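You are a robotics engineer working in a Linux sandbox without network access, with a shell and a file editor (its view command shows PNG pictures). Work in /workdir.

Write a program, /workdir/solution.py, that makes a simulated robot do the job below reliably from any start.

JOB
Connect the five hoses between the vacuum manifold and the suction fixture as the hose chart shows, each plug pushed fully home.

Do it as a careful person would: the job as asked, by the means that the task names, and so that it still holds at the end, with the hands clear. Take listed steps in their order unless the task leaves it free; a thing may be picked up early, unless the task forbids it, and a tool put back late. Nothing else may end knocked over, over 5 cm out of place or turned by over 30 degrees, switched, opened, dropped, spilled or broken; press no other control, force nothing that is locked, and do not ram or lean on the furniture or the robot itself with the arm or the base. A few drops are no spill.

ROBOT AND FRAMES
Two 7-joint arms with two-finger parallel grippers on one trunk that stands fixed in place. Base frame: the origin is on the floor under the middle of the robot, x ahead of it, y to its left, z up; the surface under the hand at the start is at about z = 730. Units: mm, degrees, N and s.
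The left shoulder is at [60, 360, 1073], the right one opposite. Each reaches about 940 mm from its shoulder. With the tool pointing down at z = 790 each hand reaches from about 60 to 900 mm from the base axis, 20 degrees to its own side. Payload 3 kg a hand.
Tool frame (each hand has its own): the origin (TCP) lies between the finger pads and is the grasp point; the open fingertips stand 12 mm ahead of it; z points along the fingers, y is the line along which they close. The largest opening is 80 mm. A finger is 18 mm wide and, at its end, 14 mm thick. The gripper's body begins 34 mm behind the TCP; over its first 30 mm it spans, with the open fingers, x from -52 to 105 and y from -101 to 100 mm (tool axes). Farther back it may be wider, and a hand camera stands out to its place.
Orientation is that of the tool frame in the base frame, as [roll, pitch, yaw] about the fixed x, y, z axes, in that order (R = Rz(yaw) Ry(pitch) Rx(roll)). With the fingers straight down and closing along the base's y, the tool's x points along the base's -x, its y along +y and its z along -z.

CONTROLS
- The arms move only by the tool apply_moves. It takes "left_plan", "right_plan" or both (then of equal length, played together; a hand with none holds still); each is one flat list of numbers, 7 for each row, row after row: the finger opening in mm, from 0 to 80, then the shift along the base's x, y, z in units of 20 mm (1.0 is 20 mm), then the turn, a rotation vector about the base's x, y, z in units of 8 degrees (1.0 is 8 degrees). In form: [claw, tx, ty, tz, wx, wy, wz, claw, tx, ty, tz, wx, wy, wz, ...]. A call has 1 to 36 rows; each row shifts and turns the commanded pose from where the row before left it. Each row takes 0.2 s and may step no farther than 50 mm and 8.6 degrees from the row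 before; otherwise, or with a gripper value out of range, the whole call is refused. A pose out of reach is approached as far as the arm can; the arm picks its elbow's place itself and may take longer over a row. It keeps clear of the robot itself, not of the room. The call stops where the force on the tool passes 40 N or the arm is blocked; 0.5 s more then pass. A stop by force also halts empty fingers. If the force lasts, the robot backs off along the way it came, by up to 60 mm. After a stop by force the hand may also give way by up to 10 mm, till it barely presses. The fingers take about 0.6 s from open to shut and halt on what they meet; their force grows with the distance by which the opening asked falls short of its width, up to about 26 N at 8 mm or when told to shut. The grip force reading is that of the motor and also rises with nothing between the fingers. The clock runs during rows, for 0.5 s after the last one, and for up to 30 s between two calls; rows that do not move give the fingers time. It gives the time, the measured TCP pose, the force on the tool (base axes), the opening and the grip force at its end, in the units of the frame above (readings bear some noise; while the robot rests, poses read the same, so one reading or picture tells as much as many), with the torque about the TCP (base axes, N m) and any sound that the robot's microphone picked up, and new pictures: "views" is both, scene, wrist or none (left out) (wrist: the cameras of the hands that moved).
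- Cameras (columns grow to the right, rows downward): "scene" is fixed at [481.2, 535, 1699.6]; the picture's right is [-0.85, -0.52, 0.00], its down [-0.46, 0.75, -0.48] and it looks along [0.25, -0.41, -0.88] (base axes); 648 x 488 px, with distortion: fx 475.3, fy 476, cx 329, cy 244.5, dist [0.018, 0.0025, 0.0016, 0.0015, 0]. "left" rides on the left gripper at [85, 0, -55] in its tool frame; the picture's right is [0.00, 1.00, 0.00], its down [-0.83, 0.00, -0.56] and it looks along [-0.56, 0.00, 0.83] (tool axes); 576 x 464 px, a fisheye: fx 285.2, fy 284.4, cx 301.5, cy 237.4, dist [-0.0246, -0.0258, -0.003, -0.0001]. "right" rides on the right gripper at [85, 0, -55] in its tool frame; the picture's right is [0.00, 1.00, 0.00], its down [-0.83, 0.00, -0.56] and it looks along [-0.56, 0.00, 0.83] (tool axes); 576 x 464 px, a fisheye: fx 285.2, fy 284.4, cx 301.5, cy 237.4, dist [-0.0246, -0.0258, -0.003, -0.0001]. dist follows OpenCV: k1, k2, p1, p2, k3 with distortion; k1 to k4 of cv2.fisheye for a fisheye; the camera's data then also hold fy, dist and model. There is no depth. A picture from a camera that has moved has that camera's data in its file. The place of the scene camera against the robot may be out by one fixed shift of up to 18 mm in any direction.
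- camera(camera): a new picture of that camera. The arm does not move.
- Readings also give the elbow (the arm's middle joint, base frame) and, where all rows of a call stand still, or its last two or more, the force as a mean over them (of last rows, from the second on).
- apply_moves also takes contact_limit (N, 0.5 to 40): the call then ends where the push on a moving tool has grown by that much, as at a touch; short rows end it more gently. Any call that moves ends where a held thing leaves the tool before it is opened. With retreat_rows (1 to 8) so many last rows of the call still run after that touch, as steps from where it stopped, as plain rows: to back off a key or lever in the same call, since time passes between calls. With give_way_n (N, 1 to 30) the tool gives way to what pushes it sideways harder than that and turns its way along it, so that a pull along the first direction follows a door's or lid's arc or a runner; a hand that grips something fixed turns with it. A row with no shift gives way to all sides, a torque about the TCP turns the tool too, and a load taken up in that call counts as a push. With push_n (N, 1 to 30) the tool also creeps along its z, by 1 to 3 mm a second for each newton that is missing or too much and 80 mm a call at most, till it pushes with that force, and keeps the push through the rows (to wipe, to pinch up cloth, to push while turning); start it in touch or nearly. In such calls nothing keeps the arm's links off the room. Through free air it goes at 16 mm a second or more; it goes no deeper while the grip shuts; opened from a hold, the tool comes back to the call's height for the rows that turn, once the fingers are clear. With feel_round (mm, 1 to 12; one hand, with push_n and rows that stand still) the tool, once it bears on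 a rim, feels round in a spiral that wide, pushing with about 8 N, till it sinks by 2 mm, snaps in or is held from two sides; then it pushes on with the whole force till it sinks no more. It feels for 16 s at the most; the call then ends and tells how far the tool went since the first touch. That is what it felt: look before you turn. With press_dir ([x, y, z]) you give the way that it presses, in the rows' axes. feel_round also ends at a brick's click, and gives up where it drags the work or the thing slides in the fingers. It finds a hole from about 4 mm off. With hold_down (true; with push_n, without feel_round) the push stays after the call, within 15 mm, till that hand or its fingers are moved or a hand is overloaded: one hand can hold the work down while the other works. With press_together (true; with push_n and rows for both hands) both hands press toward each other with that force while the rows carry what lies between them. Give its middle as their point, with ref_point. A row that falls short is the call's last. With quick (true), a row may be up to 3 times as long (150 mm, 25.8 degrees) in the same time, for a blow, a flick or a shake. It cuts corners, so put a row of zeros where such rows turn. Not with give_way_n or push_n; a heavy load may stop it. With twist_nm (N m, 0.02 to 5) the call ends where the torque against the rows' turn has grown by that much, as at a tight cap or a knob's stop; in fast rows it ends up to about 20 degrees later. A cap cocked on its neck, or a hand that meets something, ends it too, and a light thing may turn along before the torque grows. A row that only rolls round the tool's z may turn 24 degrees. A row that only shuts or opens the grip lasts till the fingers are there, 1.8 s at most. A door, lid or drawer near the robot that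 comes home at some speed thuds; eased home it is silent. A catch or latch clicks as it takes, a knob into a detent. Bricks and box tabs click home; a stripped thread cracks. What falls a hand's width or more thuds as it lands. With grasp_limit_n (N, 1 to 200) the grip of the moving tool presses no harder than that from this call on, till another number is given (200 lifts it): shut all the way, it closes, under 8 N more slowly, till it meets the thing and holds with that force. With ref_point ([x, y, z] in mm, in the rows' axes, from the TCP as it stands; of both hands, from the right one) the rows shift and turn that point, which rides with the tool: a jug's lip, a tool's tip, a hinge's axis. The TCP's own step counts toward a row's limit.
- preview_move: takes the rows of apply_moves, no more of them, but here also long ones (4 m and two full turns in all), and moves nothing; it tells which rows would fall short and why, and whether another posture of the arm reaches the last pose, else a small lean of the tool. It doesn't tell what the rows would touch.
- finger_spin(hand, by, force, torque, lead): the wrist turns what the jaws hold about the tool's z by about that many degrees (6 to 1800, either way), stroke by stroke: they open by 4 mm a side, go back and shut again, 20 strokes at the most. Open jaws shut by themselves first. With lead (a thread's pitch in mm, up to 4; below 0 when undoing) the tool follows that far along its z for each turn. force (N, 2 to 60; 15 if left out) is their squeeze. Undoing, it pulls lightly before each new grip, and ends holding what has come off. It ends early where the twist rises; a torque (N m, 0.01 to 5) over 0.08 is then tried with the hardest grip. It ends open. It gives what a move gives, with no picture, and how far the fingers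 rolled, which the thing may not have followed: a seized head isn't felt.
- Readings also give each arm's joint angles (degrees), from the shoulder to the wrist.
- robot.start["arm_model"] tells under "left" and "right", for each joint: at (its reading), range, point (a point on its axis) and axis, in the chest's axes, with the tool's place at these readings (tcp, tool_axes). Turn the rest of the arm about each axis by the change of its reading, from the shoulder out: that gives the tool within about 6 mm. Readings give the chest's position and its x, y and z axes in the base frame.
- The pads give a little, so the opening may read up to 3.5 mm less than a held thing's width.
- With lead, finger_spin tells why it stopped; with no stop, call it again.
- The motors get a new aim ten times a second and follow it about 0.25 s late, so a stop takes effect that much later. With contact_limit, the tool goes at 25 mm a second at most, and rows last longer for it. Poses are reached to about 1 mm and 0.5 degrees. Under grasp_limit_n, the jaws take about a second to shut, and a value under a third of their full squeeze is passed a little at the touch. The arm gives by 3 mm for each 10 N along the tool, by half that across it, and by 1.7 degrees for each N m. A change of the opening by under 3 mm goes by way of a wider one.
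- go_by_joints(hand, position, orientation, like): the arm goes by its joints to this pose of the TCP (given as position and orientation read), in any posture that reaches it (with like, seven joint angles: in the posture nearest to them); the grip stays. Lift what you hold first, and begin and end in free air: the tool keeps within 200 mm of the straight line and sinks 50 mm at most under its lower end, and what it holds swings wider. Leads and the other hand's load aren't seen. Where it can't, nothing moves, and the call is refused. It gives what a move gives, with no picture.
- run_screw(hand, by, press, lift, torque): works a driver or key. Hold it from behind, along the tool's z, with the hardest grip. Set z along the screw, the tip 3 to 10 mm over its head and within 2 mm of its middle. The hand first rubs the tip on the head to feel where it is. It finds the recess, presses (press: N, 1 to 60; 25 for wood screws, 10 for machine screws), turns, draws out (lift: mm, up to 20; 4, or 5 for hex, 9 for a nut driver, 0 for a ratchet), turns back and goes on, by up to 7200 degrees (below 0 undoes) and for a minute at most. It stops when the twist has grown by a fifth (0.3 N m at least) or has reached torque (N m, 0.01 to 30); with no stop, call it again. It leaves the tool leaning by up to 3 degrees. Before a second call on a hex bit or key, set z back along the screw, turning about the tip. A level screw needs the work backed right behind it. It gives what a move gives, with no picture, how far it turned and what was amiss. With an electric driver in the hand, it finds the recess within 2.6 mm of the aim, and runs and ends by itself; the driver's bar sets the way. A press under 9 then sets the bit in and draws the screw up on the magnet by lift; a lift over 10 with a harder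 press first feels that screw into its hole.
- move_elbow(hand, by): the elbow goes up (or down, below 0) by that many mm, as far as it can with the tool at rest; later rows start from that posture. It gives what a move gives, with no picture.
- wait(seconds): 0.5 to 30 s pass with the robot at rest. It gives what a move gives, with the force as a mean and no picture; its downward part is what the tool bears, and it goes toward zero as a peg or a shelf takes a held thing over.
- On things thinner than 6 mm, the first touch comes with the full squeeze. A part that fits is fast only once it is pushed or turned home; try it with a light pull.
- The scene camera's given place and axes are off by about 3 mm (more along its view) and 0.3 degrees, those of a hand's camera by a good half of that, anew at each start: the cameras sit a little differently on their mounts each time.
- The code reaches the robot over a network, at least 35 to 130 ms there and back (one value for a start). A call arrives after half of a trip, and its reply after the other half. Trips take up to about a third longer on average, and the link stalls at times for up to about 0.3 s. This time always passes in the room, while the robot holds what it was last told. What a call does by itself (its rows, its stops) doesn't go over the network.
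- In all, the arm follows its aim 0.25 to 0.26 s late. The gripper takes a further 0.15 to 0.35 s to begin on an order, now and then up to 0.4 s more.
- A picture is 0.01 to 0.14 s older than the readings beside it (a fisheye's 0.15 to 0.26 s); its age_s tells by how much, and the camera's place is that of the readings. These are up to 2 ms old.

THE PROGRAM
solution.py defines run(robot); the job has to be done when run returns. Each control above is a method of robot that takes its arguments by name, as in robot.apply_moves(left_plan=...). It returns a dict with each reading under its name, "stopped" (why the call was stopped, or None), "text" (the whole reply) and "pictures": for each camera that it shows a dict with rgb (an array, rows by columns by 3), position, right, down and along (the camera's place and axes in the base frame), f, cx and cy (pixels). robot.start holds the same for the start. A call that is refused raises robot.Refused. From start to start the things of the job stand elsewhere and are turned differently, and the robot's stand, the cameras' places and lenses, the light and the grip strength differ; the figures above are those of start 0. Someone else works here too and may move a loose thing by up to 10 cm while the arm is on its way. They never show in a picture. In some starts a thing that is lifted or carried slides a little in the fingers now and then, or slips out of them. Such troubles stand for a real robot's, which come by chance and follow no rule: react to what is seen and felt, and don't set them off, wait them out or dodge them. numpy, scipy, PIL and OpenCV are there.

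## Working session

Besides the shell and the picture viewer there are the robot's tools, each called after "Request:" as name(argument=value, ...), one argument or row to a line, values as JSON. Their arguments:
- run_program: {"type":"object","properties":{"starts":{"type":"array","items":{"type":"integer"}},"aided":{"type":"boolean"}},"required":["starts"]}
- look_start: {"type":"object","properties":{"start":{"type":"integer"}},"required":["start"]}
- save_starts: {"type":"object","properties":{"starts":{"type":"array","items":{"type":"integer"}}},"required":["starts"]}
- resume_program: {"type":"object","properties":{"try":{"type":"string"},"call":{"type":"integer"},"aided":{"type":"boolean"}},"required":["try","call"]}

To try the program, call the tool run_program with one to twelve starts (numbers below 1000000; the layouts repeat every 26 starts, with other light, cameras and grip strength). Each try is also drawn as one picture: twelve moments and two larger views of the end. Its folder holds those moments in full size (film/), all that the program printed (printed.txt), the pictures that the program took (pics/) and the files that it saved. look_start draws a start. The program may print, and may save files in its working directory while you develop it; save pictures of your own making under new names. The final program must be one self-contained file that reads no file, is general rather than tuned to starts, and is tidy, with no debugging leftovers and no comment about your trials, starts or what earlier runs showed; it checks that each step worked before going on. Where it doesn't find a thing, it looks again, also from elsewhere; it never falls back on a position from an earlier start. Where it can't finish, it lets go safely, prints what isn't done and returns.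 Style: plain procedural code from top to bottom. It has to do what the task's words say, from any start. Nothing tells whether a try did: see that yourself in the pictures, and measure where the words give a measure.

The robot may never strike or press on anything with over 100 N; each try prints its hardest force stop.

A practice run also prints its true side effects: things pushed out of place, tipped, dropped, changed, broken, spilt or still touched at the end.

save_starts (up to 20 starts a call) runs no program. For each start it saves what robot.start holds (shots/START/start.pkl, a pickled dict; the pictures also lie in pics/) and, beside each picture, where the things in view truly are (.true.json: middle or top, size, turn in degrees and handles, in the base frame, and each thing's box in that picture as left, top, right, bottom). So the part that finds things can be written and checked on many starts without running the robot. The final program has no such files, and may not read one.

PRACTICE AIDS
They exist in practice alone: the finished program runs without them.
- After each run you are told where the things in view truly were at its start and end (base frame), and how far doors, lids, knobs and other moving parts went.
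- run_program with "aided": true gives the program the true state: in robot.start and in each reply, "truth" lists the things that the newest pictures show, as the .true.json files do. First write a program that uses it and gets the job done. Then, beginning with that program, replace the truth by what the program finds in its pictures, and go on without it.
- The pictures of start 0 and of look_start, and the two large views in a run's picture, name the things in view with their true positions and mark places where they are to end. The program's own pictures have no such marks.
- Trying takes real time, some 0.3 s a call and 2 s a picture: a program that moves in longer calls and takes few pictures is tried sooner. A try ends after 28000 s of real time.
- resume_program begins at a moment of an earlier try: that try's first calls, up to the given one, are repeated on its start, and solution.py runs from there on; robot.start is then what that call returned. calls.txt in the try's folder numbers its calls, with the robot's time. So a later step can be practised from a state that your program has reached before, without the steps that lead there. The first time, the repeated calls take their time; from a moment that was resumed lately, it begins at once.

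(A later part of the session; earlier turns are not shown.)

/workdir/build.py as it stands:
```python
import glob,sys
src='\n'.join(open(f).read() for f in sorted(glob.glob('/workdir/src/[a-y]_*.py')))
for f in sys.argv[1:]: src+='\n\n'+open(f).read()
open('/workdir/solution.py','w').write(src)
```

View /workdir/v/a.png

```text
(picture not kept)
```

```bash
cd /workdir && grep -q "^MAX_STEPS" dbg.py || echo "MAX_STEPS=36" >> dbg.py; cd /workdir && python3 build.py dbg.py && python3 -c "import ast;ast.parse(open('solution.py').read())" && tail -2 solution.py
```

```text
        _pk.dump((_LOG,bench,{h:(arms[h]['mount'],arms[h]['wood']) for h in HANDS}),open('log.pkl','wb')); _pk.dump((_TRUTH,_STATE),open('truth.pkl','wb'))
MAX_STEPS=36
```

Request:
run_program(
  starts=[0,1,2,3,4,6,7,8,10,11,12,13],
  aided=true,
)

```text
start 0: the program ran to its end; ended at 873 s after 361 calls; force stops 0; side effects: none; picture: runs/015_start0/film.png
truly, at the start (base frame, mm): red hose middle [548.0, 139.0, 735.0]; red hose plug middle [542.0, 408.0, 738.0], turned 2.0 degrees; red hose plug middle [527.0, -127.0, 738.0], turned 169.0 degrees; yellow hose middle [702.0, 111.0, 734.0]; yellow hose plug middle [720.0, 379.0, 738.0], turned -1.0 degrees; yellow hose plug middle [663.0, -155.0, 738.0], turned 166.0 degrees; green hose middle [564.0, 37.0, 736.0]; green hose plug middle [652.0, 287.0, 738.0], turned -32.0 degrees; green hose plug middle [524.0, -227.0, 738.0], turned 171.0 degrees; blue hose middle [746.0, -25.0, 734.0]; blue hose plug middle [737.0, 244.0, 738.0], turned 17.0 degrees; blue hose plug middle [755.0, -294.0, 738.0], turned 14.0 degrees; white hose middle [689.0, -52.0, 735.0]; white hose plug middle [634.0, 211.0, 738.0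], turned -169.0 degrees; white hose plug middle [731.0, -317.0, 738.0], turned 8.0 degrees
truly, at the end (base frame, mm): red hose middle [688.0, 92.0, 761.0]; red hose plug middle [796.0, 260.0, 770.0], turned -90.0 degrees; red hose plug middle [796.0, -95.0, 770.0], turned -90.0 degrees; yellow hose middle [668.0, 84.0, 749.0]; yellow hose plug middle [796.0, 215.0, 770.0], turned -90.0 degrees; yellow hose plug middle [796.0, -50.0, 770.0], turned -91.0 degrees; green hose middle [701.0, -12.0, 760.0]; green hose plug middle [796.0, 170.0, 770.0], turned -89.0 degrees; green hose plug middle [796.0, -185.0, 770.0], turned -91.0 degrees; blue hose middle [668.0, -9.0, 748.0]; blue hose plug middle [796.0, 125.0, 770.0], turned -90.0 degrees; blue hose plug middle [796.0, -140.0, 770.0], turned -90.0 degrees; white hose middle [676.0, -76.0, 754.0]; white hose plug middle [796.0, 80.0, 770.0], turned 90.0 degrees; white hose plug middle [796.0, -230.0, 770.0], turned 89.0 degrees

start 1: the program did not end by itself; ended at 388 s after 152 calls; force stops 0; side effects: none; picture: runs/015_start1/film.png
truly, at the start (base frame, mm): red hose middle [623.0, 135.0, 735.0]; red hose plug middle [653.0, 402.0, 738.0], turned -2.0 degrees; red hose plug middle [572.0, -129.0, 738.0], turned 170.0 degrees; yellow hose middle [697.0, -40.0, 734.0]; yellow hose plug middle [708.0, 229.0, 738.0], turned 8.0 degrees; yellow hose plug middle [686.0, -309.0, 738.0], turned 65.0 degrees; green hose middle [522.0, -26.0, 734.0]; green hose plug middle [556.0, 240.0, 738.0], turned -2.0 degrees; green hose plug middle [488.0, -293.0, 738.0], turned 157.0 degrees; blue hose middle [778.0, -68.0, 734.0]; blue hose plug middle [756.0, 200.0, 738.0], turned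 19.0 degrees; blue hose plug middle [800.0, -336.0, 738.0], turned 16.0 degrees; white hose middle [617.0, 99.0, 734.0]; white hose plug middle [590.0, 365.0, 738.0], turned 3.0 degrees; white hose plug middle [643.0, -168.0, 738.0], turned 6.0 degrees
truly, at the end (base frame, mm): red hose middle [637.0, 186.0, 735.0]; red hose plug middle [679.0, 452.0, 738.0], turned -8.0 degrees; red hose plug middle [595.0, -79.0, 738.0], turned 171.0 degrees; yellow hose middle [614.0, -7.0, 738.0]; yellow hose plug middle [657.0, 256.0, 738.0], turned -21.0 degrees; yellow hose plug middle [614.0, -275.0, 738.0], turned -176.0 degrees; green hose middle [522.0, -26.0, 734.0]; green hose plug middle [556.0, 240.0, 738.0], turned 0.0 degrees; green hose plug middle [488.0, -293.0, 738.0], turned 153.0 degrees; blue hose middle [619.0, -173.0, 739.0]; blue hose plug middle [485.0, 59.0, 738.0], turned -145.0 degrees; blue hose plug middle [742.0, -412.0, 739.0], turned 24.0 degrees; white hose middle [611.0, 75.0, 739.0]; white hose plug middle [612.0, 343.0, 738.0], turned -176.0 degrees; white hose plug middle [572.0, -188.0, 739.0], turned -13.0 degrees

start 2: the program ran to its end; ended at 1058 s after 443 calls; force stops 0; side effects: none; picture: runs/015_start2/film.png
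truly, at the start (base frame, mm): red hose middle [645.0, 231.0, 741.0]; red hose plug middle [454.0, 412.0, 738.0], turned 35.0 degrees; red hose plug middle [885.0, 145.0, 738.0], turned -88.0 degrees; yellow hose middle [731.0, 176.0, 734.0]; yellow hose plug middle [682.0, 439.0, 738.0], turned 32.0 degrees; yellow hose plug middle [737.0, -92.0, 738.0], turned 3.0 degrees; green hose middle [564.0, 51.0, 735.0]; green hose plug middle [676.0, 287.0, 746.0], turned -32.0 degrees; green hose plug middle [545.0, -210.0, 738.0], turned -172.0 degrees; blue hose middle [686.0, 74.0, 734.0]; blue hose plug middle [677.0, 342.0, 738.0], turned 20.0 degrees; blue hose plug middle [710.0, -193.0, 738.0], turned 7.0 degrees; white hose middle [622.0, 158.0, 734.0]; white hose plug middle [625.0, 427.0, 738.0], turned 5.0 degrees; white hose plug middle [617.0, -111.0, 738.0], turned 168.0 degrees
truly, at the end (base frame, mm): red hose middle [638.0, 181.0, 759.0]; red hose plug middle [746.0, 360.0, 770.0], turned 74.0 degrees; red hose plug middle [746.0, 5.0, 770.0], turned 87.0 degrees; yellow hose middle [619.0, 183.0, 752.0]; yellow hose plug middle [746.0, 315.0, 770.0], turned 96.0 degrees; yellow hose plug middle [746.0, 50.0, 770.0], turned 88.0 degrees; green hose middle [635.0, 95.0, 757.0]; green hose plug middle [746.0, 270.0, 770.0], turned -89.0 degrees; green hose plug middle [746.0, -85.0, 770.0], turned -89.0 degrees; blue hose middle [619.0, 92.0, 747.0]; blue hose plug middle [746.0, 225.0, 770.0], turned 89.0 degrees; blue hose plug middle [745.0, -40.0, 769.0], turned 92.0 degrees; white hose middle [626.0, 25.0, 751.0]; white hose plug middle [746.0, 180.0, 770.0], turned -91.0 degrees; white hose plug middle [746.0, -130.0, 770.0], turned -92.0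 degrees

start 3: the program ran to its end; ended at 718 s after 303 calls; force stops 0; side effects: none; picture: runs/015_start3/film.png
truly, at the start (base frame, mm): red hose middle [575.0, 26.0, 737.0]; red hose plug middle [586.0, 290.0, 738.0], turned 6.0 degrees; red hose plug middle [489.0, -225.0, 739.0], turned 156.0 degrees; yellow hose middle [668.0, 90.0, 735.0]; yellow hose plug middle [662.0, 358.0, 738.0], turned -176.0 degrees; yellow hose plug middle [638.0, -176.0, 738.0], turned -24.0 degrees; green hose middle [543.0, 76.0, 734.0]; green hose plug middle [517.0, 342.0, 738.0], turned -2.0 degrees; green hose plug middle [609.0, -184.0, 738.0], turned -167.0 degrees; blue hose middle [717.0, -22.0, 734.0]; blue hose plug middle [722.0, 246.0, 738.0], turned 170.0 degrees; blue hose plug middle [709.0, -291.0, 738.0], turned 0.0 degrees; white hose middle [654.0, -34.0, 734.0]; white hose plug middle [635.0, 235.0, 738.0], turned 14.0 degrees; white hose plug middle [674.0, -302.0, 738.0], turned 157.0 degrees
truly, at the end (base frame, mm): red hose middle [684.0, 82.0, 755.0]; red hose plug middle [796.0, 260.0, 770.0], turned -88.0 degrees; red hose plug middle [796.0, -95.0, 770.0], turned -91.0 degrees; yellow hose middle [677.0, 75.0, 752.0]; yellow hose plug middle [796.0, 215.0, 770.0], turned -89.0 degrees; yellow hose plug middle [796.0, -50.0, 770.0], turned -91.0 degrees; green hose middle [690.0, -17.0, 759.0]; green hose plug middle [796.0, 170.0, 770.0], turned 86.0 degrees; green hose plug middle [796.0, -185.0, 770.0], turned 86.0 degrees; blue hose middle [670.0, -18.0, 746.0]; blue hose plug middle [796.0, 125.0, 770.0], turned -86.0 degrees; blue hose plug middle [796.0, -140.0, 770.0], turned -92.0 degrees; white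 hose middle [678.0, -65.0, 753.0]; white hose plug middle [796.0, 80.0, 770.0], turned -90.0 degrees; white hose plug middle [796.0, -230.0, 770.0], turned -90.0 degrees

start 4: the simulator could not run this start; take another

start 6: the program ran to its end; ended at 771 s after 326 calls; force stops 0; side effects: none; picture: runs/015_start6/film.png
truly, at the start (base frame, mm): red hose middle [580.0, 78.0, 734.0]; red hose plug middle [547.0, 345.0, 738.0], turned 28.0 degrees; red hose plug middle [613.0, -189.0, 738.0], turned 18.0 degrees; yellow hose middle [774.0, 73.0, 735.0]; yellow hose plug middle [771.0, 341.0, 738.0], turned -176.0 degrees; yellow hose plug middle [744.0, -193.0, 738.0], turned -22.0 degrees; green hose middle [563.0, -33.0, 734.0]; green hose plug middle [537.0, 234.0, 738.0], turned 10.0 degrees; green hose plug middle [588.0, -301.0, 738.0], turned 174.0 degrees; blue hose middle [765.0, -61.0, 734.0]; blue hose plug middle [741.0, 205.0, 738.0], turned 4.0 degrees; blue hose plug middle [791.0, -328.0, 738.0], turned 7.0 degrees; white hose middle [693.0, -19.0, 734.0]; white hose plug middle [636.0, 244.0, 738.0], turned 16.0 degrees; white hose plug middle [751.0, -282.0, 738.0], turned -170.0 degrees
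truly, at the end (base frame, mm): red hose middle [684.0, 82.0, 758.0]; red hose plug middle [796.0, 260.0, 770.0], turned -87.0 degrees; red hose plug middle [796.0, -95.0, 770.0], turned -72.0 degrees; yellow hose middle [677.0, 75.0, 754.0]; yellow hose plug middle [796.0, 215.0, 770.0], turned 90.0 degrees; yellow hose plug middle [796.0, -50.0, 770.0], turned 90.0 degrees; green hose middle [685.0, -8.0, 763.0]; green hose plug middle [796.0, 170.0, 770.0], turned -97.0 degrees; green hose plug middle [796.0, -185.0, 770.0], turned -77.0 degrees; blue hose middle [669.0, -7.0, 748.0]; blue hose plug middle [796.0, 125.0, 770.0], turned -88.0 degrees; blue hose plug middle [796.0, -140.0, 770.0], turned 87.0 degrees; white hose middle [676.0, -74.0, 755.0]; white hose plug middle [796.0, 80.0, 770.0], turned 93.0 degrees; white hose plug middle [796.0, -230.0, 770.0], turned 86.0 degrees

start 7: the program ran to its end; ended at 847 s after 349 calls; force stops 0; side effects: none; picture: runs/015_start7/film.png
truly, at the start (base frame, mm): red hose middle [503.0, 159.0, 734.0]; red hose plug middle [505.0, 428.0, 738.0], turned 20.0 degrees; red hose plug middle [500.0, -110.0, 738.0], turned 11.0 degrees; yellow hose middle [642.0, 181.0, 734.0]; yellow hose plug middle [613.0, 447.0, 738.0], turned 149.0 degrees; yellow hose plug middle [676.0, -86.0, 738.0], turned 5.0 degrees; green hose middle [406.0, 184.0, 734.0]; green hose plug middle [360.0, 449.0, 738.0], turned 14.0 degrees; green hose plug middle [451.0, -81.0, 738.0], turned 179.0 degrees; blue hose middle [630.0, 47.0, 737.0]; blue hose plug middle [691.0, 307.0, 738.0], turned -23.0 degrees; blue hose plug middle [612.0, -221.0, 738.0], turned -178.0 degrees; white hose middle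 [523.0, 86.0, 734.0]; white hose plug middle [521.0, 355.0, 738.0], turned 5.0 degrees; white hose plug middle [525.0, -183.0, 738.0], turned 169.0 degrees
truly, at the end (base frame, mm): red hose middle [586.0, 183.0, 760.0]; red hose plug middle [696.0, 360.0, 770.0], turned -85.0 degrees; red hose plug middle [696.0, 5.0, 770.0], turned -88.0 degrees; yellow hose middle [568.0, 180.0, 752.0]; yellow hose plug middle [696.0, 315.0, 770.0], turned -91.0 degrees; yellow hose plug middle [696.0, 50.0, 770.0], turned -89.0 degrees; green hose middle [585.0, 91.0, 764.0]; green hose plug middle [696.0, 270.0, 770.0], turned 106.0 degrees; green hose plug middle [696.0, -85.0, 770.0], turned -79.0 degrees; blue hose middle [569.0, 91.0, 751.0]; blue hose plug middle [696.0, 225.0, 770.0], turned 91.0 degrees; blue hose plug middle [696.0, -40.0, 770.0], turned 90.0 degrees; white hose middle [575.0, 26.0, 755.0]; white hose plug middle [696.0, 180.0, 770.0], turned -126.0 degrees; white hose plug middle [696.0, -130.0, 770.0], turned -79.0 degrees

start 8: the program did not end by itself; ended at 95 s after 50 calls; force stops 0; side effects: none; picture: runs/015_start8/film.png
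truly, at the start (base frame, mm): red hose middle [693.0, 190.0, 734.0]; red hose plug middle [678.0, 458.0, 738.0], turned 25.0 degrees; red hose plug middle [708.0, -79.0, 738.0], turned 14.0 degrees; yellow hose middle [594.0, 141.0, 734.0]; yellow hose plug middle [555.0, 407.0, 738.0], turned 18.0 degrees; yellow hose plug middle [632.0, -126.0, 738.0], turned 75.0 degrees; green hose middle [462.0, 86.0, 734.0]; green hose plug middle [413.0, 351.0, 738.0], turned 15.0 degrees; green hose plug middle [510.0, -178.0, 738.0], turned -180.0 degrees; blue hose middle [726.0, -5.0, 734.0]; blue hose plug middle [714.0, 263.0, 738.0], turned 16.0 degrees; blue hose plug middle [737.0, -274.0, 738.0], turned 14.0 degrees; white hose middle [539.0, 65.0, 734.0]; white hose plug middle [517.0, 333.0, 738.0], turned 9.0 degrees; white hose plug middle [561.0, -204.0, 738.0], turned 174.0 degrees
truly, at the end (base frame, mm): red hose middle [693.0, 190.0, 734.0]; red hose plug middle [678.0, 458.0, 738.0], turned 25.0 degrees; red hose plug middle [708.0, -79.0, 738.0], turned 14.0 degrees; yellow hose middle [519.0, 128.0, 737.0]; yellow hose plug middle [566.0, 392.0, 738.0], turned -3.0 degrees; yellow hose plug middle [439.0, -128.0, 738.0], turned 172.0 degrees; green hose middle [462.0, 86.0, 734.0]; green hose plug middle [413.0, 351.0, 738.0], turned 17.0 degrees; green hose plug middle [511.0, -178.0, 738.0], turned 175.0 degrees; blue hose middle [726.0, -5.0, 734.0]; blue hose plug middle [714.0, 263.0, 738.0], turned 16.0 degrees; blue hose plug middle [737.0, -274.0, 738.0], turned 14.0 degrees; white hose middle [539.0, 65.0, 734.0]; white hose plug middle [517.0, 333.0, 738.0], turned 17.0 degrees; white hose plug middle [561.0, -204.0, 738.0], turned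 144.0 degrees

start 10: the simulator could not run this start; take another

start 11: the program ran to its end; ended at 1752 s after 719 calls; force stops 1, the hardest at 40 N; side effects: none; picture: runs/015_start11/film.png
truly, at the start (base frame, mm): red hose middle [589.0, 165.0, 735.0]; red hose plug middle [599.0, 432.0, 738.0], turned 177.0 degrees; red hose plug middle [528.0, -91.0, 738.0], turned -47.0 degrees; yellow hose middle [658.0, 99.0, 734.0]; yellow hose plug middle [661.0, 368.0, 738.0], turned 32.0 degrees; yellow hose plug middle [654.0, -170.0, 738.0], turned 28.0 degrees; green hose middle [420.0, -13.0, 734.0]; green hose plug middle [431.0, 256.0, 738.0], turned 2.0 degrees; green hose plug middle [409.0, -282.0, 738.0], turned 167.0 degrees; blue hose middle [607.0, -9.0, 735.0]; blue hose plug middle [647.0, 253.0, 738.0], turned -28.0 degrees; blue hose plug middle [613.0, -276.0, 738.0], turned -179.0 degrees; white hose middle [539.0, -48.0, 734.0]; white hose plug middle [532.0, 221.0, 738.0], turned 7.0 degrees; white hose plug middle [545.0, -317.0, 738.0], turned 175.0 degrees
truly, at the end (base frame, mm): red hose middle [423.0, 66.0, 738.0]; red hose plug middle [425.0, 334.0, 738.0], turned -179.0 degrees; red hose plug middle [439.0, -202.0, 739.0], turned 3.0 degrees; yellow hose middle [423.0, -12.0, 737.0]; yellow hose plug middle [411.0, 255.0, 738.0], turned 3.0 degrees; yellow hose plug middle [416.0, -280.0, 738.0], turned 174.0 degrees; green hose middle [587.0, -6.0, 759.0]; green hose plug middle [696.0, 170.0, 770.0], turned 91.0 degrees; green hose plug middle [696.0, -185.0, 770.0], turned 91.0 degrees; blue hose middle [457.0, -159.0, 736.0]; blue hose plug middle [403.0, 101.0, 739.0],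 turned -144.0 degrees; blue hose plug middle [545.0, -411.0, 738.0], turned 25.0 degrees; white hose middle [575.0, -75.0, 752.0]; white hose plug middle [696.0, 80.0, 770.0], turned -90.0 degrees; white hose plug middle [696.0, -230.0, 770.0], turned -90.0 degrees
Not done: the blue hose is not fully connected to the manifold.
Not done: the red hose is not fully connected to the manifold.
Not done: the yellow hose is not fully connected to the manifold.
Not done: the blue hose is not fully connected to the fixture.
Not done: the red hose is not fully connected to the fixture.
Not done: the yellow hose is not fully connected to the fixture.

start 12: the program ran to its end; ended at 976 s after 400 calls; force stops 0; side effects: none; picture: runs/015_start12/film.png
truly, at the start (base frame, mm): red hose middle [543.0, 47.0, 734.0]; red hose plug middle [490.0, 311.0, 738.0], turned 110.0 degrees; red hose plug middle [600.0, -216.0, 738.0], turned 30.0 degrees; yellow hose middle [707.0, 55.0, 735.0]; yellow hose plug middle [749.0, 321.0, 738.0], turned 171.0 degrees; yellow hose plug middle [659.0, -209.0, 738.0], turned -12.0 degrees; green hose middle [594.0, -108.0, 734.0]; green hose plug middle [536.0, 155.0, 738.0], turned 16.0 degrees; green hose plug middle [648.0, -372.0, 738.0], turned -171.0 degrees; blue hose middle [723.0, 80.0, 735.0]; blue hose plug middle [682.0, 346.0, 738.0], turned 8.0 degrees; blue hose plug middle [771.0, -184.0, 738.0], turned -169.0 degrees; white hose middle [737.0, -11.0, 734.0]; white hose plug middle [775.0, 255.0, 738.0], turned 167.0 degrees; white hose plug middle [705.0, -278.0, 738.0], turned 1.0 degrees
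truly, at the end (base frame, mm): red hose middle [685.0, 82.0, 762.0]; red hose plug middle [796.0, 260.0, 770.0], turned -90.0 degrees; red hose plug middle [796.0, -95.0, 770.0], turned -88.0 degrees; yellow hose middle [668.0, 83.0, 751.0]; yellow hose plug middle [796.0, 215.0, 770.0], turned -90.0 degrees; yellow hose plug middle [796.0, -50.0, 770.0], turned -94.0 degrees; green hose middle [686.0, -8.0, 760.0]; green hose plug middle [796.0, 170.0, 770.0], turned -88.0 degrees; green hose plug middle [796.0, -185.0, 770.0], turned -91.0 degrees; blue hose middle [669.0, -5.0, 748.0]; blue hose plug middle [796.0, 125.0, 770.0], turned -88.0 degrees; blue hose plug middle [796.0, -140.0, 770.0], turned -98.0 degrees; white hose middle [677.0, -75.0, 752.0]; white hose plug middle [796.0, 80.0, 770.0], turned 90.0 degrees; white hose plug middle [796.0, -230.0, 770.0], turned 89.0 degrees

start 13: the program ran to its end; ended at 801 s after 324 calls; force stops 1, the hardest at 40 N; side effects: none; picture: runs/015_start13/film.png
truly, at the start (base frame, mm): red hose middle [492.0, 256.0, 736.0]; red hose plug middle [555.0, 518.0, 738.0], turned 166.0 degrees; red hose plug middle [419.0, -2.0, 738.0], turned -23.0 degrees; yellow hose middle [605.0, 221.0, 734.0]; yellow hose plug middle [597.0, 489.0, 738.0], turned 179.0 degrees; yellow hose plug middle [655.0, -42.0, 738.0], turned 0.0 degrees; green hose middle [444.0, 129.0, 734.0]; green hose plug middle [448.0, 398.0, 738.0], turned 120.0 degrees; green hose plug middle [441.0, -140.0, 738.0], turned 3.0 degrees; blue hose middle [625.0, 149.0, 736.0]; blue hose plug middle [580.0, 412.0, 738.0], turned -2.0 degrees; blue hose plug middle [718.0, -101.0, 739.0], turned -124.0 degrees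; white hose middle [641.0, 40.0, 736.0]; white hose plug middle [657.0, 309.0, 738.0], turned 179.0 degrees; white hose plug middle [618.0, -228.0, 738.0], turned -6.0 degrees
truly, at the end (base frame, mm): red hose middle [636.0, 182.0, 757.0]; red hose plug middle [746.0, 360.0, 770.0], turned -86.0 degrees; red hose plug middle [746.0, 5.0, 770.0], turned -75.0 degrees; yellow hose middle [618.0, 184.0, 749.0]; yellow hose plug middle [746.0, 315.0, 770.0], turned 90.0 degrees; yellow hose plug middle [746.0, 50.0, 770.0], turned 93.0 degrees; green hose middle [635.0, 92.0, 760.0]; green hose plug middle [746.0, 270.0, 770.0], turned -94.0 degrees; green hose plug middle [746.0, -85.0, 770.0], turned -50.0 degrees; blue hose middle [619.0, 92.0, 751.0]; blue hose plug middle [746.0, 225.0, 770.0], turned 97.0 degrees; blue hose plug middle [746.0, -40.0, 770.0], turned 86.0 degrees; white hose middle [628.0, 24.0, 752.0]; white hose plug middle [746.0, 180.0, 770.0], turned 91.0 degrees; white hose plug middle [746.0, -130.0, 770.0], turned 91.0 degrees
```

```bash
cd /workdir; cat > st.py <<'E'
import sys,glob,re,os
for d in sorted(sum((glob.glob(f'runs/{a}_start*') for a in sys.argv[1:]),[]),key=lambda d:int(d.split('start')[1])):
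    if not os.path.exists(d+'/trace.txt'): print(d,'no trace',os.listdir(d)); continue
    t=open(d+'/trace.txt').read(); c=lambda p:len(re.findall(p,t))
    g=re.findall(r'gaps view \d+ (.*)',t); G=[float(x) for x in re.findall(r':(-?[\d.]+)',g[-1])] if g else []
    k=dict(steps=c('SURVEY'),shift=c(' shift'),conn=c(' connect'),takeF=c(r'take \w+ False'),noaim=c('NOAIM'),nopick=c('NOPICK'),regr=c('regrip True'),regrF=c('regrip False'),inF=c('plug_in .* False'),again=c('AGAIN'),N40=c('passed its'),short=c('SHORT'),slip=c('left the'),lost=c('LOST'),new=c('NEW'),idle=c('IDLE'),noplan=c('noplan'),shared=c('SHARED'))
    print(d[5:],' '.join(f'{a}={b}' for a,b in k.items() if b),'|',len(G),G and (min(G),max(G)),'CRASH'*c('CRASH'))
E
python3 st.py 015; for s in 1 8; do tail -5 runs/015_start$s/trace.txt | cut -c1-250; tail -8 runs/015_start$s/printed.txt | cut -c1-300; tail -2 runs/015_start$s/calls.txt; ls runs/015_start$s; done; free -m; df -h /workdir | tail -1
```

```text
015_start0 steps=14 shift=7 conn=5 takeF=1 regr=1 again=1 idle=2 | 10 (-2.0, -0.25) 
015_start1 steps=7 shift=7 short=5 | 0 [] 
015_start2 steps=17 shift=9 conn=6 takeF=1 nopick=1 regr=2 again=2 short=4 idle=2 shared=1 | 10 (-1.5, 0.5) 
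015_start3 steps=8 shift=3 conn=5 regr=2 again=2 | 10 (-1.75, 0.0) 
015_start4 steps=1 shift=1 | 0 [] 
015_start6 steps=10 shift=5 conn=5 noaim=1 regr=3 shared=1 | 10 (-2.0, 0.75) 
015_start7 steps=9 shift=3 conn=6 regr=4 inF=1 again=2 | 10 (-1.25, 0.75) 
015_start8 steps=2 shift=2 shared=1 | 0 [] 
015_start10 steps=1 shift=1 | 0 [] 
015_start11 steps=36 shift=34 conn=2 takeF=1 noaim=4 again=1 N40=1 short=4 shared=3 | 4 (-1.75, -0.75) 
015_start12 steps=13 shift=7 conn=6 nopick=1 regr=4 again=1 | 10 (-1.5, 0.0) 
015_start13 steps=10 shift=5 conn=5 takeF=2 regr=2 N40=1 shared=3 | 10 (-3.75, -0.5) 
   located view 43 ([150.8, 383.0, 8.4], 'moved', [0.0, -1.1], 1)
   take left True tilt 0.0 h 16.5 ('shut', 14.8, 'at', [149.3, 382.6, 15.1])
SURVEY 7 view 45 n 2 call,t (145, 363.1)
  ends lr(128,435) rr^(213,-89) ly^(150,236) ry(192,-287) lg(250,220) rg(318,-306) lb(318,39) rb(64,-427) lw(194,325) rw(233,-200) r<y y<wb g<b b<w w<ry
 shift ('left', 'yellow') left len 0.0 open 22.0 [150, 236, 19] 68 to [222, 248] 94 for red expect [222, 248] [186, -280] 
151 384.0 s apply_moves
152 387.6 s camera
calls.txt
film
film.png
pics
printed.txt
solution.py
trace.txt
   located view 13 ([123.3, -187.2, 8.0], 'moved', [-0.1, 0.8], 1)
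   take right True tilt 0.0 h 16.5 ('shut', 14.3, 'at', [122.8, -186.2, 18.1])
SURVEY 2 view 15 n 2 call,t (42, 74.3)
  ends lr(80,390) rr-(47,-140) ly(191,322) ry(314,-190) lg(344,282) rg(245,-240) lb-(43,193) rb-(17,-338) lw(239,263) rw(194,-266) g<y w<y
 shift ('right', 'red') left len 120.0 open 38.0 [49, -21, 12] -76 to [217, -9] -111 for blue expect [259, -121] [72, 374] SHARED
49 95.2 s apply_moves
50 95.3 s camera
calls.txt
film
film.png
pics
printed.txt
solution.py
trace.txt
               total        used        free      shared  buff/cache   available
Mem:            3987         269        3817          13          49        3718
Swap:              0           0           0
/dev/vda        252G  4.3G   77G   6% /
```

```bash
cd /workdir && free -m && nproc && ls && wc -l src/*.py dbg.py && cat src/a_base.py
```

```text
               total        used        free      shared  buff/cache   available
Mem:            3987         269        3817          13          49        3718
Swap:              0           0           0
2
build.py
dbg.py
dev.py
e1.py
e2.py
e3.py
e4.py
e5.py
explib.py
geo.py
m1.py
m2.py
m3.py
m4.py
m5.py
m6.py
m7.py
montage.py
old
pics
runs
shifts.pkl
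shots
show.py
solution.py
src
st.py
start0
sv.py
t1.py
t2.py
t3.py
t4.py
t5.py
t6.py
t7.py
t8.py
t9.py
tr.sh
v
x_lift.py
x_reach.py
x_survey.py
  265 src/a_base.py
  142 src/b_ports.py
   97 src/c_chart.py
  222 src/d_table.py
  163 src/e_hand.py
  241 src/f_plan.py
  212 src/g_act.py
  100 src/h_main.py
   92 dbg.py
 1534 total
"""Connect five hoses between the manifold and the fixture as the wall chart shows.

The hand cameras measure the ten ports, read the chart and map the hoses on the table. The plugs
are then picked up one by one and pushed home. A plug that cannot be gripped where it lies is first
drawn to a free place by its hose. Units are mm, degrees and N; places are in the base frame.
"""
from functools import lru_cache
from itertools import product

import cv2
import numpy as np
from scipy import ndimage
from scipy.optimize import least_squares, linear_sum_assignment
from scipy.spatial.transform import Rotation
from scipy.stats import theilslopes

HANDS = ("left", "right")
SIDE = {"left": 1, "right": -1}
OTHER = {"left": "right", "right": "left"}
UP = np.array([0.0, 0.0, 1.0])
TABLE_GUESS = 730.0

# Sizes of the parts. Along a plug, 0 is the middle of its coloured sleeve and the tip is ahead.
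PORT_PITCH, PORT_HEIGHT, RING_RADIUS = 45.0, 40.0, 11.0
BLOCK_HALF, BLOCK_TOP = 115.0, 80.0
SLEEVE_RADIUS, SLEEVE_HALF, TIP_END, BARB_END = 8.0, 14.0, 30.0, -22.0
HOSE_RADIUS, HOSE_LENGTH = 3.0, 490.0
SPAN = HOSE_LENGTH - 2 * BARB_END    # from sleeve to sleeve

# A plug is carried with the fingers leaning toward its tip, holding it a little behind the sleeve's middle.
GRIP_TILT, GRIP_BEHIND, GRIP_OPENING = 18.0, 5.0, 22.0
HANDS_APART, TRAVEL_HEIGHT, CARRY_HEIGHT = 320.0, 180.0, 75.0
HOME_GAP, NEAR_PLUG, MAX_STEPS = 1.8, 120.0, 70

# Boxes (depth behind the face, way to the left, height) that hold each block and what stands behind it.
FURNITURE = {"left": [((0, -115, 0), (300, 115, 80)),       # manifold and supply pipe
                      ((12, -135, 0), (45, 135, 6)),        # its feet
                      ((12, 38, 0), (300, 92, 152))],       # gauge
             "right": [((0, -115, 0), (300, 115, 80)),      # port block of the fixture
                       ((8, -135, 0), (300, 135, 12)),      # base plate
                       ((45, -90, 0), (300, 90, 160)),      # workpiece, its near side
                       ((75, -125, 0), (300, 125, 160))]}   # workpiece and suction cups

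# Boxes of the hand in its tool frame, without the fingers.
HAND = [((-20, -101, -105), (20, 101, -34)),    # body
        ((-53, -30, -82), (-33, 30, -44)),      # connector
        ((20, -28, -85), (95, 28, -49)),        # camera
        ((95, -28, -85), (107, 28, -58)),
        ((-50, -50, -180), (50, 50, -105))]     # wrist

# Colours as log(red/green) and log(blue/green), taken relative to the wood of the table.
COLOURS = ("red", "yellow", "green", "blue", "white")
CHROMA = {"red": (0.78, 0.16), "yellow": (-0.02, -0.85), "green": (-0.78, -0.25),
          "blue": (-0.44, 0.74), "white": (-0.17, 0.21), "brass": (0.2, -0.75)}

arms = {}     # per hand: commanded pose, last reading, correction of the camera mount
bench = {}    # table height, port blocks and chart, as measured
seated = {}   # per (side, colour) of a plug in its port: the gap that it showed when it was pushed home
missed = []   # (hand, colour, place) of the grips that did not work


# ---------------------------------------------------------------- geometry and cameras

def heading(yaw):
    """Level unit vector(s) at the given yaw."""
    a = np.radians(yaw)
    return np.stack([np.cos(a), np.sin(a), np.zeros_like(a)], -1)


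def yaw_of(vector):
    return np.degrees(np.arctan2(vector[..., 1], vector[..., 0]))


def wrap(angle):
    return (angle + 180.0) % 360.0 - 180.0


def unit(vector):
    return vector / (np.linalg.norm(vector, axis=-1, keepdims=True) + 1e-12)


def level_distance(first, second):
    return np.linalg.norm((first - second)[..., :2], axis=-1)


def tool_axes(yaw, tilt):
    """Tool orientation with the fingers leaning by tilt toward yaw and the camera behind them."""
    return Rotation.from_euler("yz", [-tilt, yaw], degrees=True).as_matrix() @ np.diag([-1.0, 1.0, -1.0])


def bench_point(distance, sideways, height):
    """The place so far in front of the port faces, left of the gap between the blocks and over the table."""
    return bench["origin"] - distance * heading(bench["yaw"]) + sideways * heading(bench["yaw"] + 90.0) + height * UP


def on_bench(points):
    """The reverse of bench_point."""
    offset = np.asarray(points) - bench["origin"]
    return -offset @ heading(bench["yaw"]), offset @ heading(bench["yaw"] + 90.0), offset[..., 2]


def remount(picture, mount):
    """The picture with its camera shifted and turned by the mount's error."""
    axes = np.array([picture["right"], picture["down"], picture["along"]], float)
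    turned = Rotation.from_rotvec(mount[3:], degrees=True).as_matrix() @ axes
    return dict(picture, eye=np.asarray(picture["position"], float) + mount[:3] @ axes, axes=turned)


def project(view, points):
    """Pixels of points in a fisheye view."""
    q = (np.asarray(points) - view["eye"]) @ view["axes"].T
    k = view["dist"]
    r = np.hypot(q[..., 0], q[..., 1]) + 1e-9
    t = np.minimum(np.arctan2(r, q[..., 2]), 1.4)
    t2 = t * t
    scale = t * (1 + t2 * (k[0] + t2 * (k[1] + t2 * (k[2] + t2 * k[3])))) / r
    return np.stack([view["f"] * q[..., 0] * scale + view["cx"], view["fy"] * q[..., 1] * scale + view["cy"]], -1)


def rays(view, pixels):
    """Unit directions of pixels in a fisheye view."""
    pixels = np.asarray(pixels, float)
    x, y = (pixels[..., 0] - view["cx"]) / view["f"], (pixels[..., 1] - view["cy"]) / view["fy"]
    k = view["dist"]
    r = np.hypot(x, y) + 1e-12
    t = r
    for _ in range(12):
        t2 = t * t
        t = np.minimum(r / (1 + t2 * (k[0] + t2 * (k[1] + t2 * (k[2] + t2 * k[3])))), 1.4)
    return np.stack([np.sin(t) * x / r, np.sin(t) * y / r, np.cos(t)], -1) @ view["axes"]


def in_clear_view(view, pixels):
    """Whether pixels lie inside the lens circle and short of the hand's own fingers."""
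    x, y = (pixels[..., 0] - view["cx"]) / view["f"], (pixels[..., 1] - view["cy"]) / view["fy"]
    return (np.hypot(x, y) < 0.93) & (y < 0.23) & (pixels[..., 1] > 1)


def sample(image, pixels):
    """Values of an image at a two-dimensional array of pixels."""
    pixels = pixels.astype(np.float32)
    return cv2.remap(image, pixels[..., 0], pixels[..., 1], cv2.INTER_LINEAR, borderMode=cv2.BORDER_REPLICATE)


def plane_grid(origin, across, down, columns, rows):
    """Points of a plane, as rows by columns by 3."""
    return origin + np.asarray(columns)[None, :, None] * across + np.asarray(rows)[:, None, None] * down


def wood_colour(view):
    """Colour of the table in a view: the median of what lies ahead of the robot."""
    points = plane_grid(TABLE_GUESS * UP, heading(0.0), heading(90.0), np.arange(300, 750, 6), np.arange(-500, 600, 6))
    pixels = project(view, points)
    return np.median(sample(view["rgb"], pixels)[in_clear_view(view, pixels)], 0) + 1.0


def tints(rgb, wood):
    """log(red/green), log(blue/green) and log(green) of colours, relative to the wood."""
    level = np.log(rgb.astype(np.float32) / wood.astype(np.float32) + 0.02)
    return np.stack([level[..., 0] - level[..., 1], level[..., 2] - level[..., 1], level[..., 1]], -1)


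def colour_shares(shade):
    """For each hose colour and for brass, how much of it (0 to 1) each pixel shows."""
    shares = {}
    for name, chroma in CHROMA.items():
        size = np.hypot(*chroma)
        along = (shade[..., 0] * chroma[0] + shade[..., 1] * chroma[1]) / size
        beside = np.abs(shade[..., 0] * chroma[1] - shade[..., 1] * chroma[0]) / size
        purity = np.clip((0.75 * along + 0.06 - beside) / (0.3 * np.abs(along) + 0.03), 0, 1)
        shares[name] = np.clip((along / size - 0.15) / 0.6, 0, 1) * purity
    shares["white"] *= 1 - np.clip(2.5 * cv2.dilate(shares["blue"] - 0.45, np.ones((5, 5), np.uint8)), 0, 1)
    shares["blue"] *= 1 - shares["white"] * (shade[..., 2] > -0.15)
    return shares


def look(robot, hand):
    """A new picture from the hand's camera, with its corrected place and its colours."""
    arm = arms[hand]
    view = remount(robot.camera(camera=hand)["pictures"][hand], arm["mount"])
    if arm["wood"] is None:
        arm["wood"] = wood_colour(view)
    view["tints"] = tints(view["rgb"], arm["wood"])
    return view


# ---------------------------------------------------------------- motion

def measured_pose(hand, reply):
    return (np.array(reply[hand + "_position"], float),
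            Rotation.from_euler("xyz", reply[hand + "_orientation"], degrees=True).as_matrix())


def take_reading(hand, reply, resume):
    """Keep a reply; where the hand did not get to its aim, go on from where it is."""
    arm = arms[hand]
    arm["reply"] = reply
    arm["at"], arm["at_axes"] = measured_pose(hand, reply)
    if resume:
        arm["aim"], arm["axes"] = arm["at"], arm["at_axes"]
        across = arm["axes"][:, 1]
        arm["yaw"] += wrap(yaw_of(across) - 90.0 - arm["yaw"])
        arm["tilt"] = np.degrees(np.arctan2(arm["axes"][:, 2] @ heading(arm["yaw"]), -arm["axes"][2, 2]))


def rows_to(arm, position, yaw, tilt, count):
    """So many equal rows that take the arm's commanded pose to the given one."""
    rows = []
    for share in np.arange(1, count + 1) / count:
        axes = tool_axes(arm["yaw"] + share * (yaw - arm["yaw"]), arm["tilt"] + share * (tilt - arm["tilt"]))
        turn = Rotation.from_matrix(axes @ arm["axes"].T).as_rotvec(degrees=True)
        turn *= min(1.0, 8.5 / (np.linalg.norm(turn) + 1e-9))
        rows.append([arm["opening"], *((position - arm["aim"]) / count / 20.0), *(turn / 8.0)])
        arm["axes"] = Rotation.from_rotvec(turn, degrees=True).as_matrix() @ arm["axes"]
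    arm.update(aim=np.array(position, float), yaw=float(yaw), tilt=float(tilt))
    return rows


def move_hands(robot, paths, step=40.0, settle=0, **options):
    """Take the hands, in step, through their (position, yaw, tilt) poses. True if they got to the last.

    After two or more settling rows, later moves count from the measured pose, which takes out the arm's error.
    """
    rows = {hand: [] for hand in paths}
    for poses in zip(*paths.values()):
        needed = [max(np.linalg.norm(position - arms[hand]["aim"]) / step,
                      np.hypot(yaw - arms[hand]["yaw"], tilt - arms[hand]["tilt"]) / 7.5)
                  for hand, (position, yaw, tilt) in zip(paths, poses)]
        for hand, pose in zip(paths, poses):
            rows[hand] += rows_to(arms[hand], *pose, int(max(needed)) + 1)
    for hand in paths:
        rows[hand] += [[arms[hand]["opening"], 0, 0, 0, 0, 0, 0]] * settle
    for first in range(0, max(map(len, rows.values())), 36):
        plans = {hand + "_plan": np.ravel(rows[hand][first:first + 36]).tolist() for hand in paths}
        reply = robot.apply_moves(**plans, **options)
        if reply["stopped"]:
            break
    arrived = not reply["stopped"] and all(np.linalg.norm(measured_pose(hand, reply)[0] - arms[hand]["aim"]) < 8.0 for hand in paths)
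    for hand in paths:
        take_reading(hand, reply, settle >= 2 or not arrived)
    return arrived


def move(robot, hand, path, **options):
    return move_hands(robot, {hand: path}, **options)


def shift(robot, hand, by, **options):
    """Move the hand by a vector without turning it."""
    arm = arms[hand]
    return move(robot, hand, [(arm["aim"] + by, arm["yaw"], arm["tilt"])], **options)


def set_opening(robot, hand, opening):
    """Open or shut the fingers; gives the opening that they come to."""
    arms[hand]["opening"] = opening
    move(robot, hand, [], settle=1)
    return arms[hand]["reply"][hand + "_opening"]


def wake_arms(robot):
    """Take over the arms where they stand. The fingers shut with the first move, out of the cameras' way."""
    for hand in HANDS:
        arms[hand] = dict(yaw=0.0, opening=0.0, mount=np.zeros(6), wood=None)
        take_reading(hand, robot.start, True)
```

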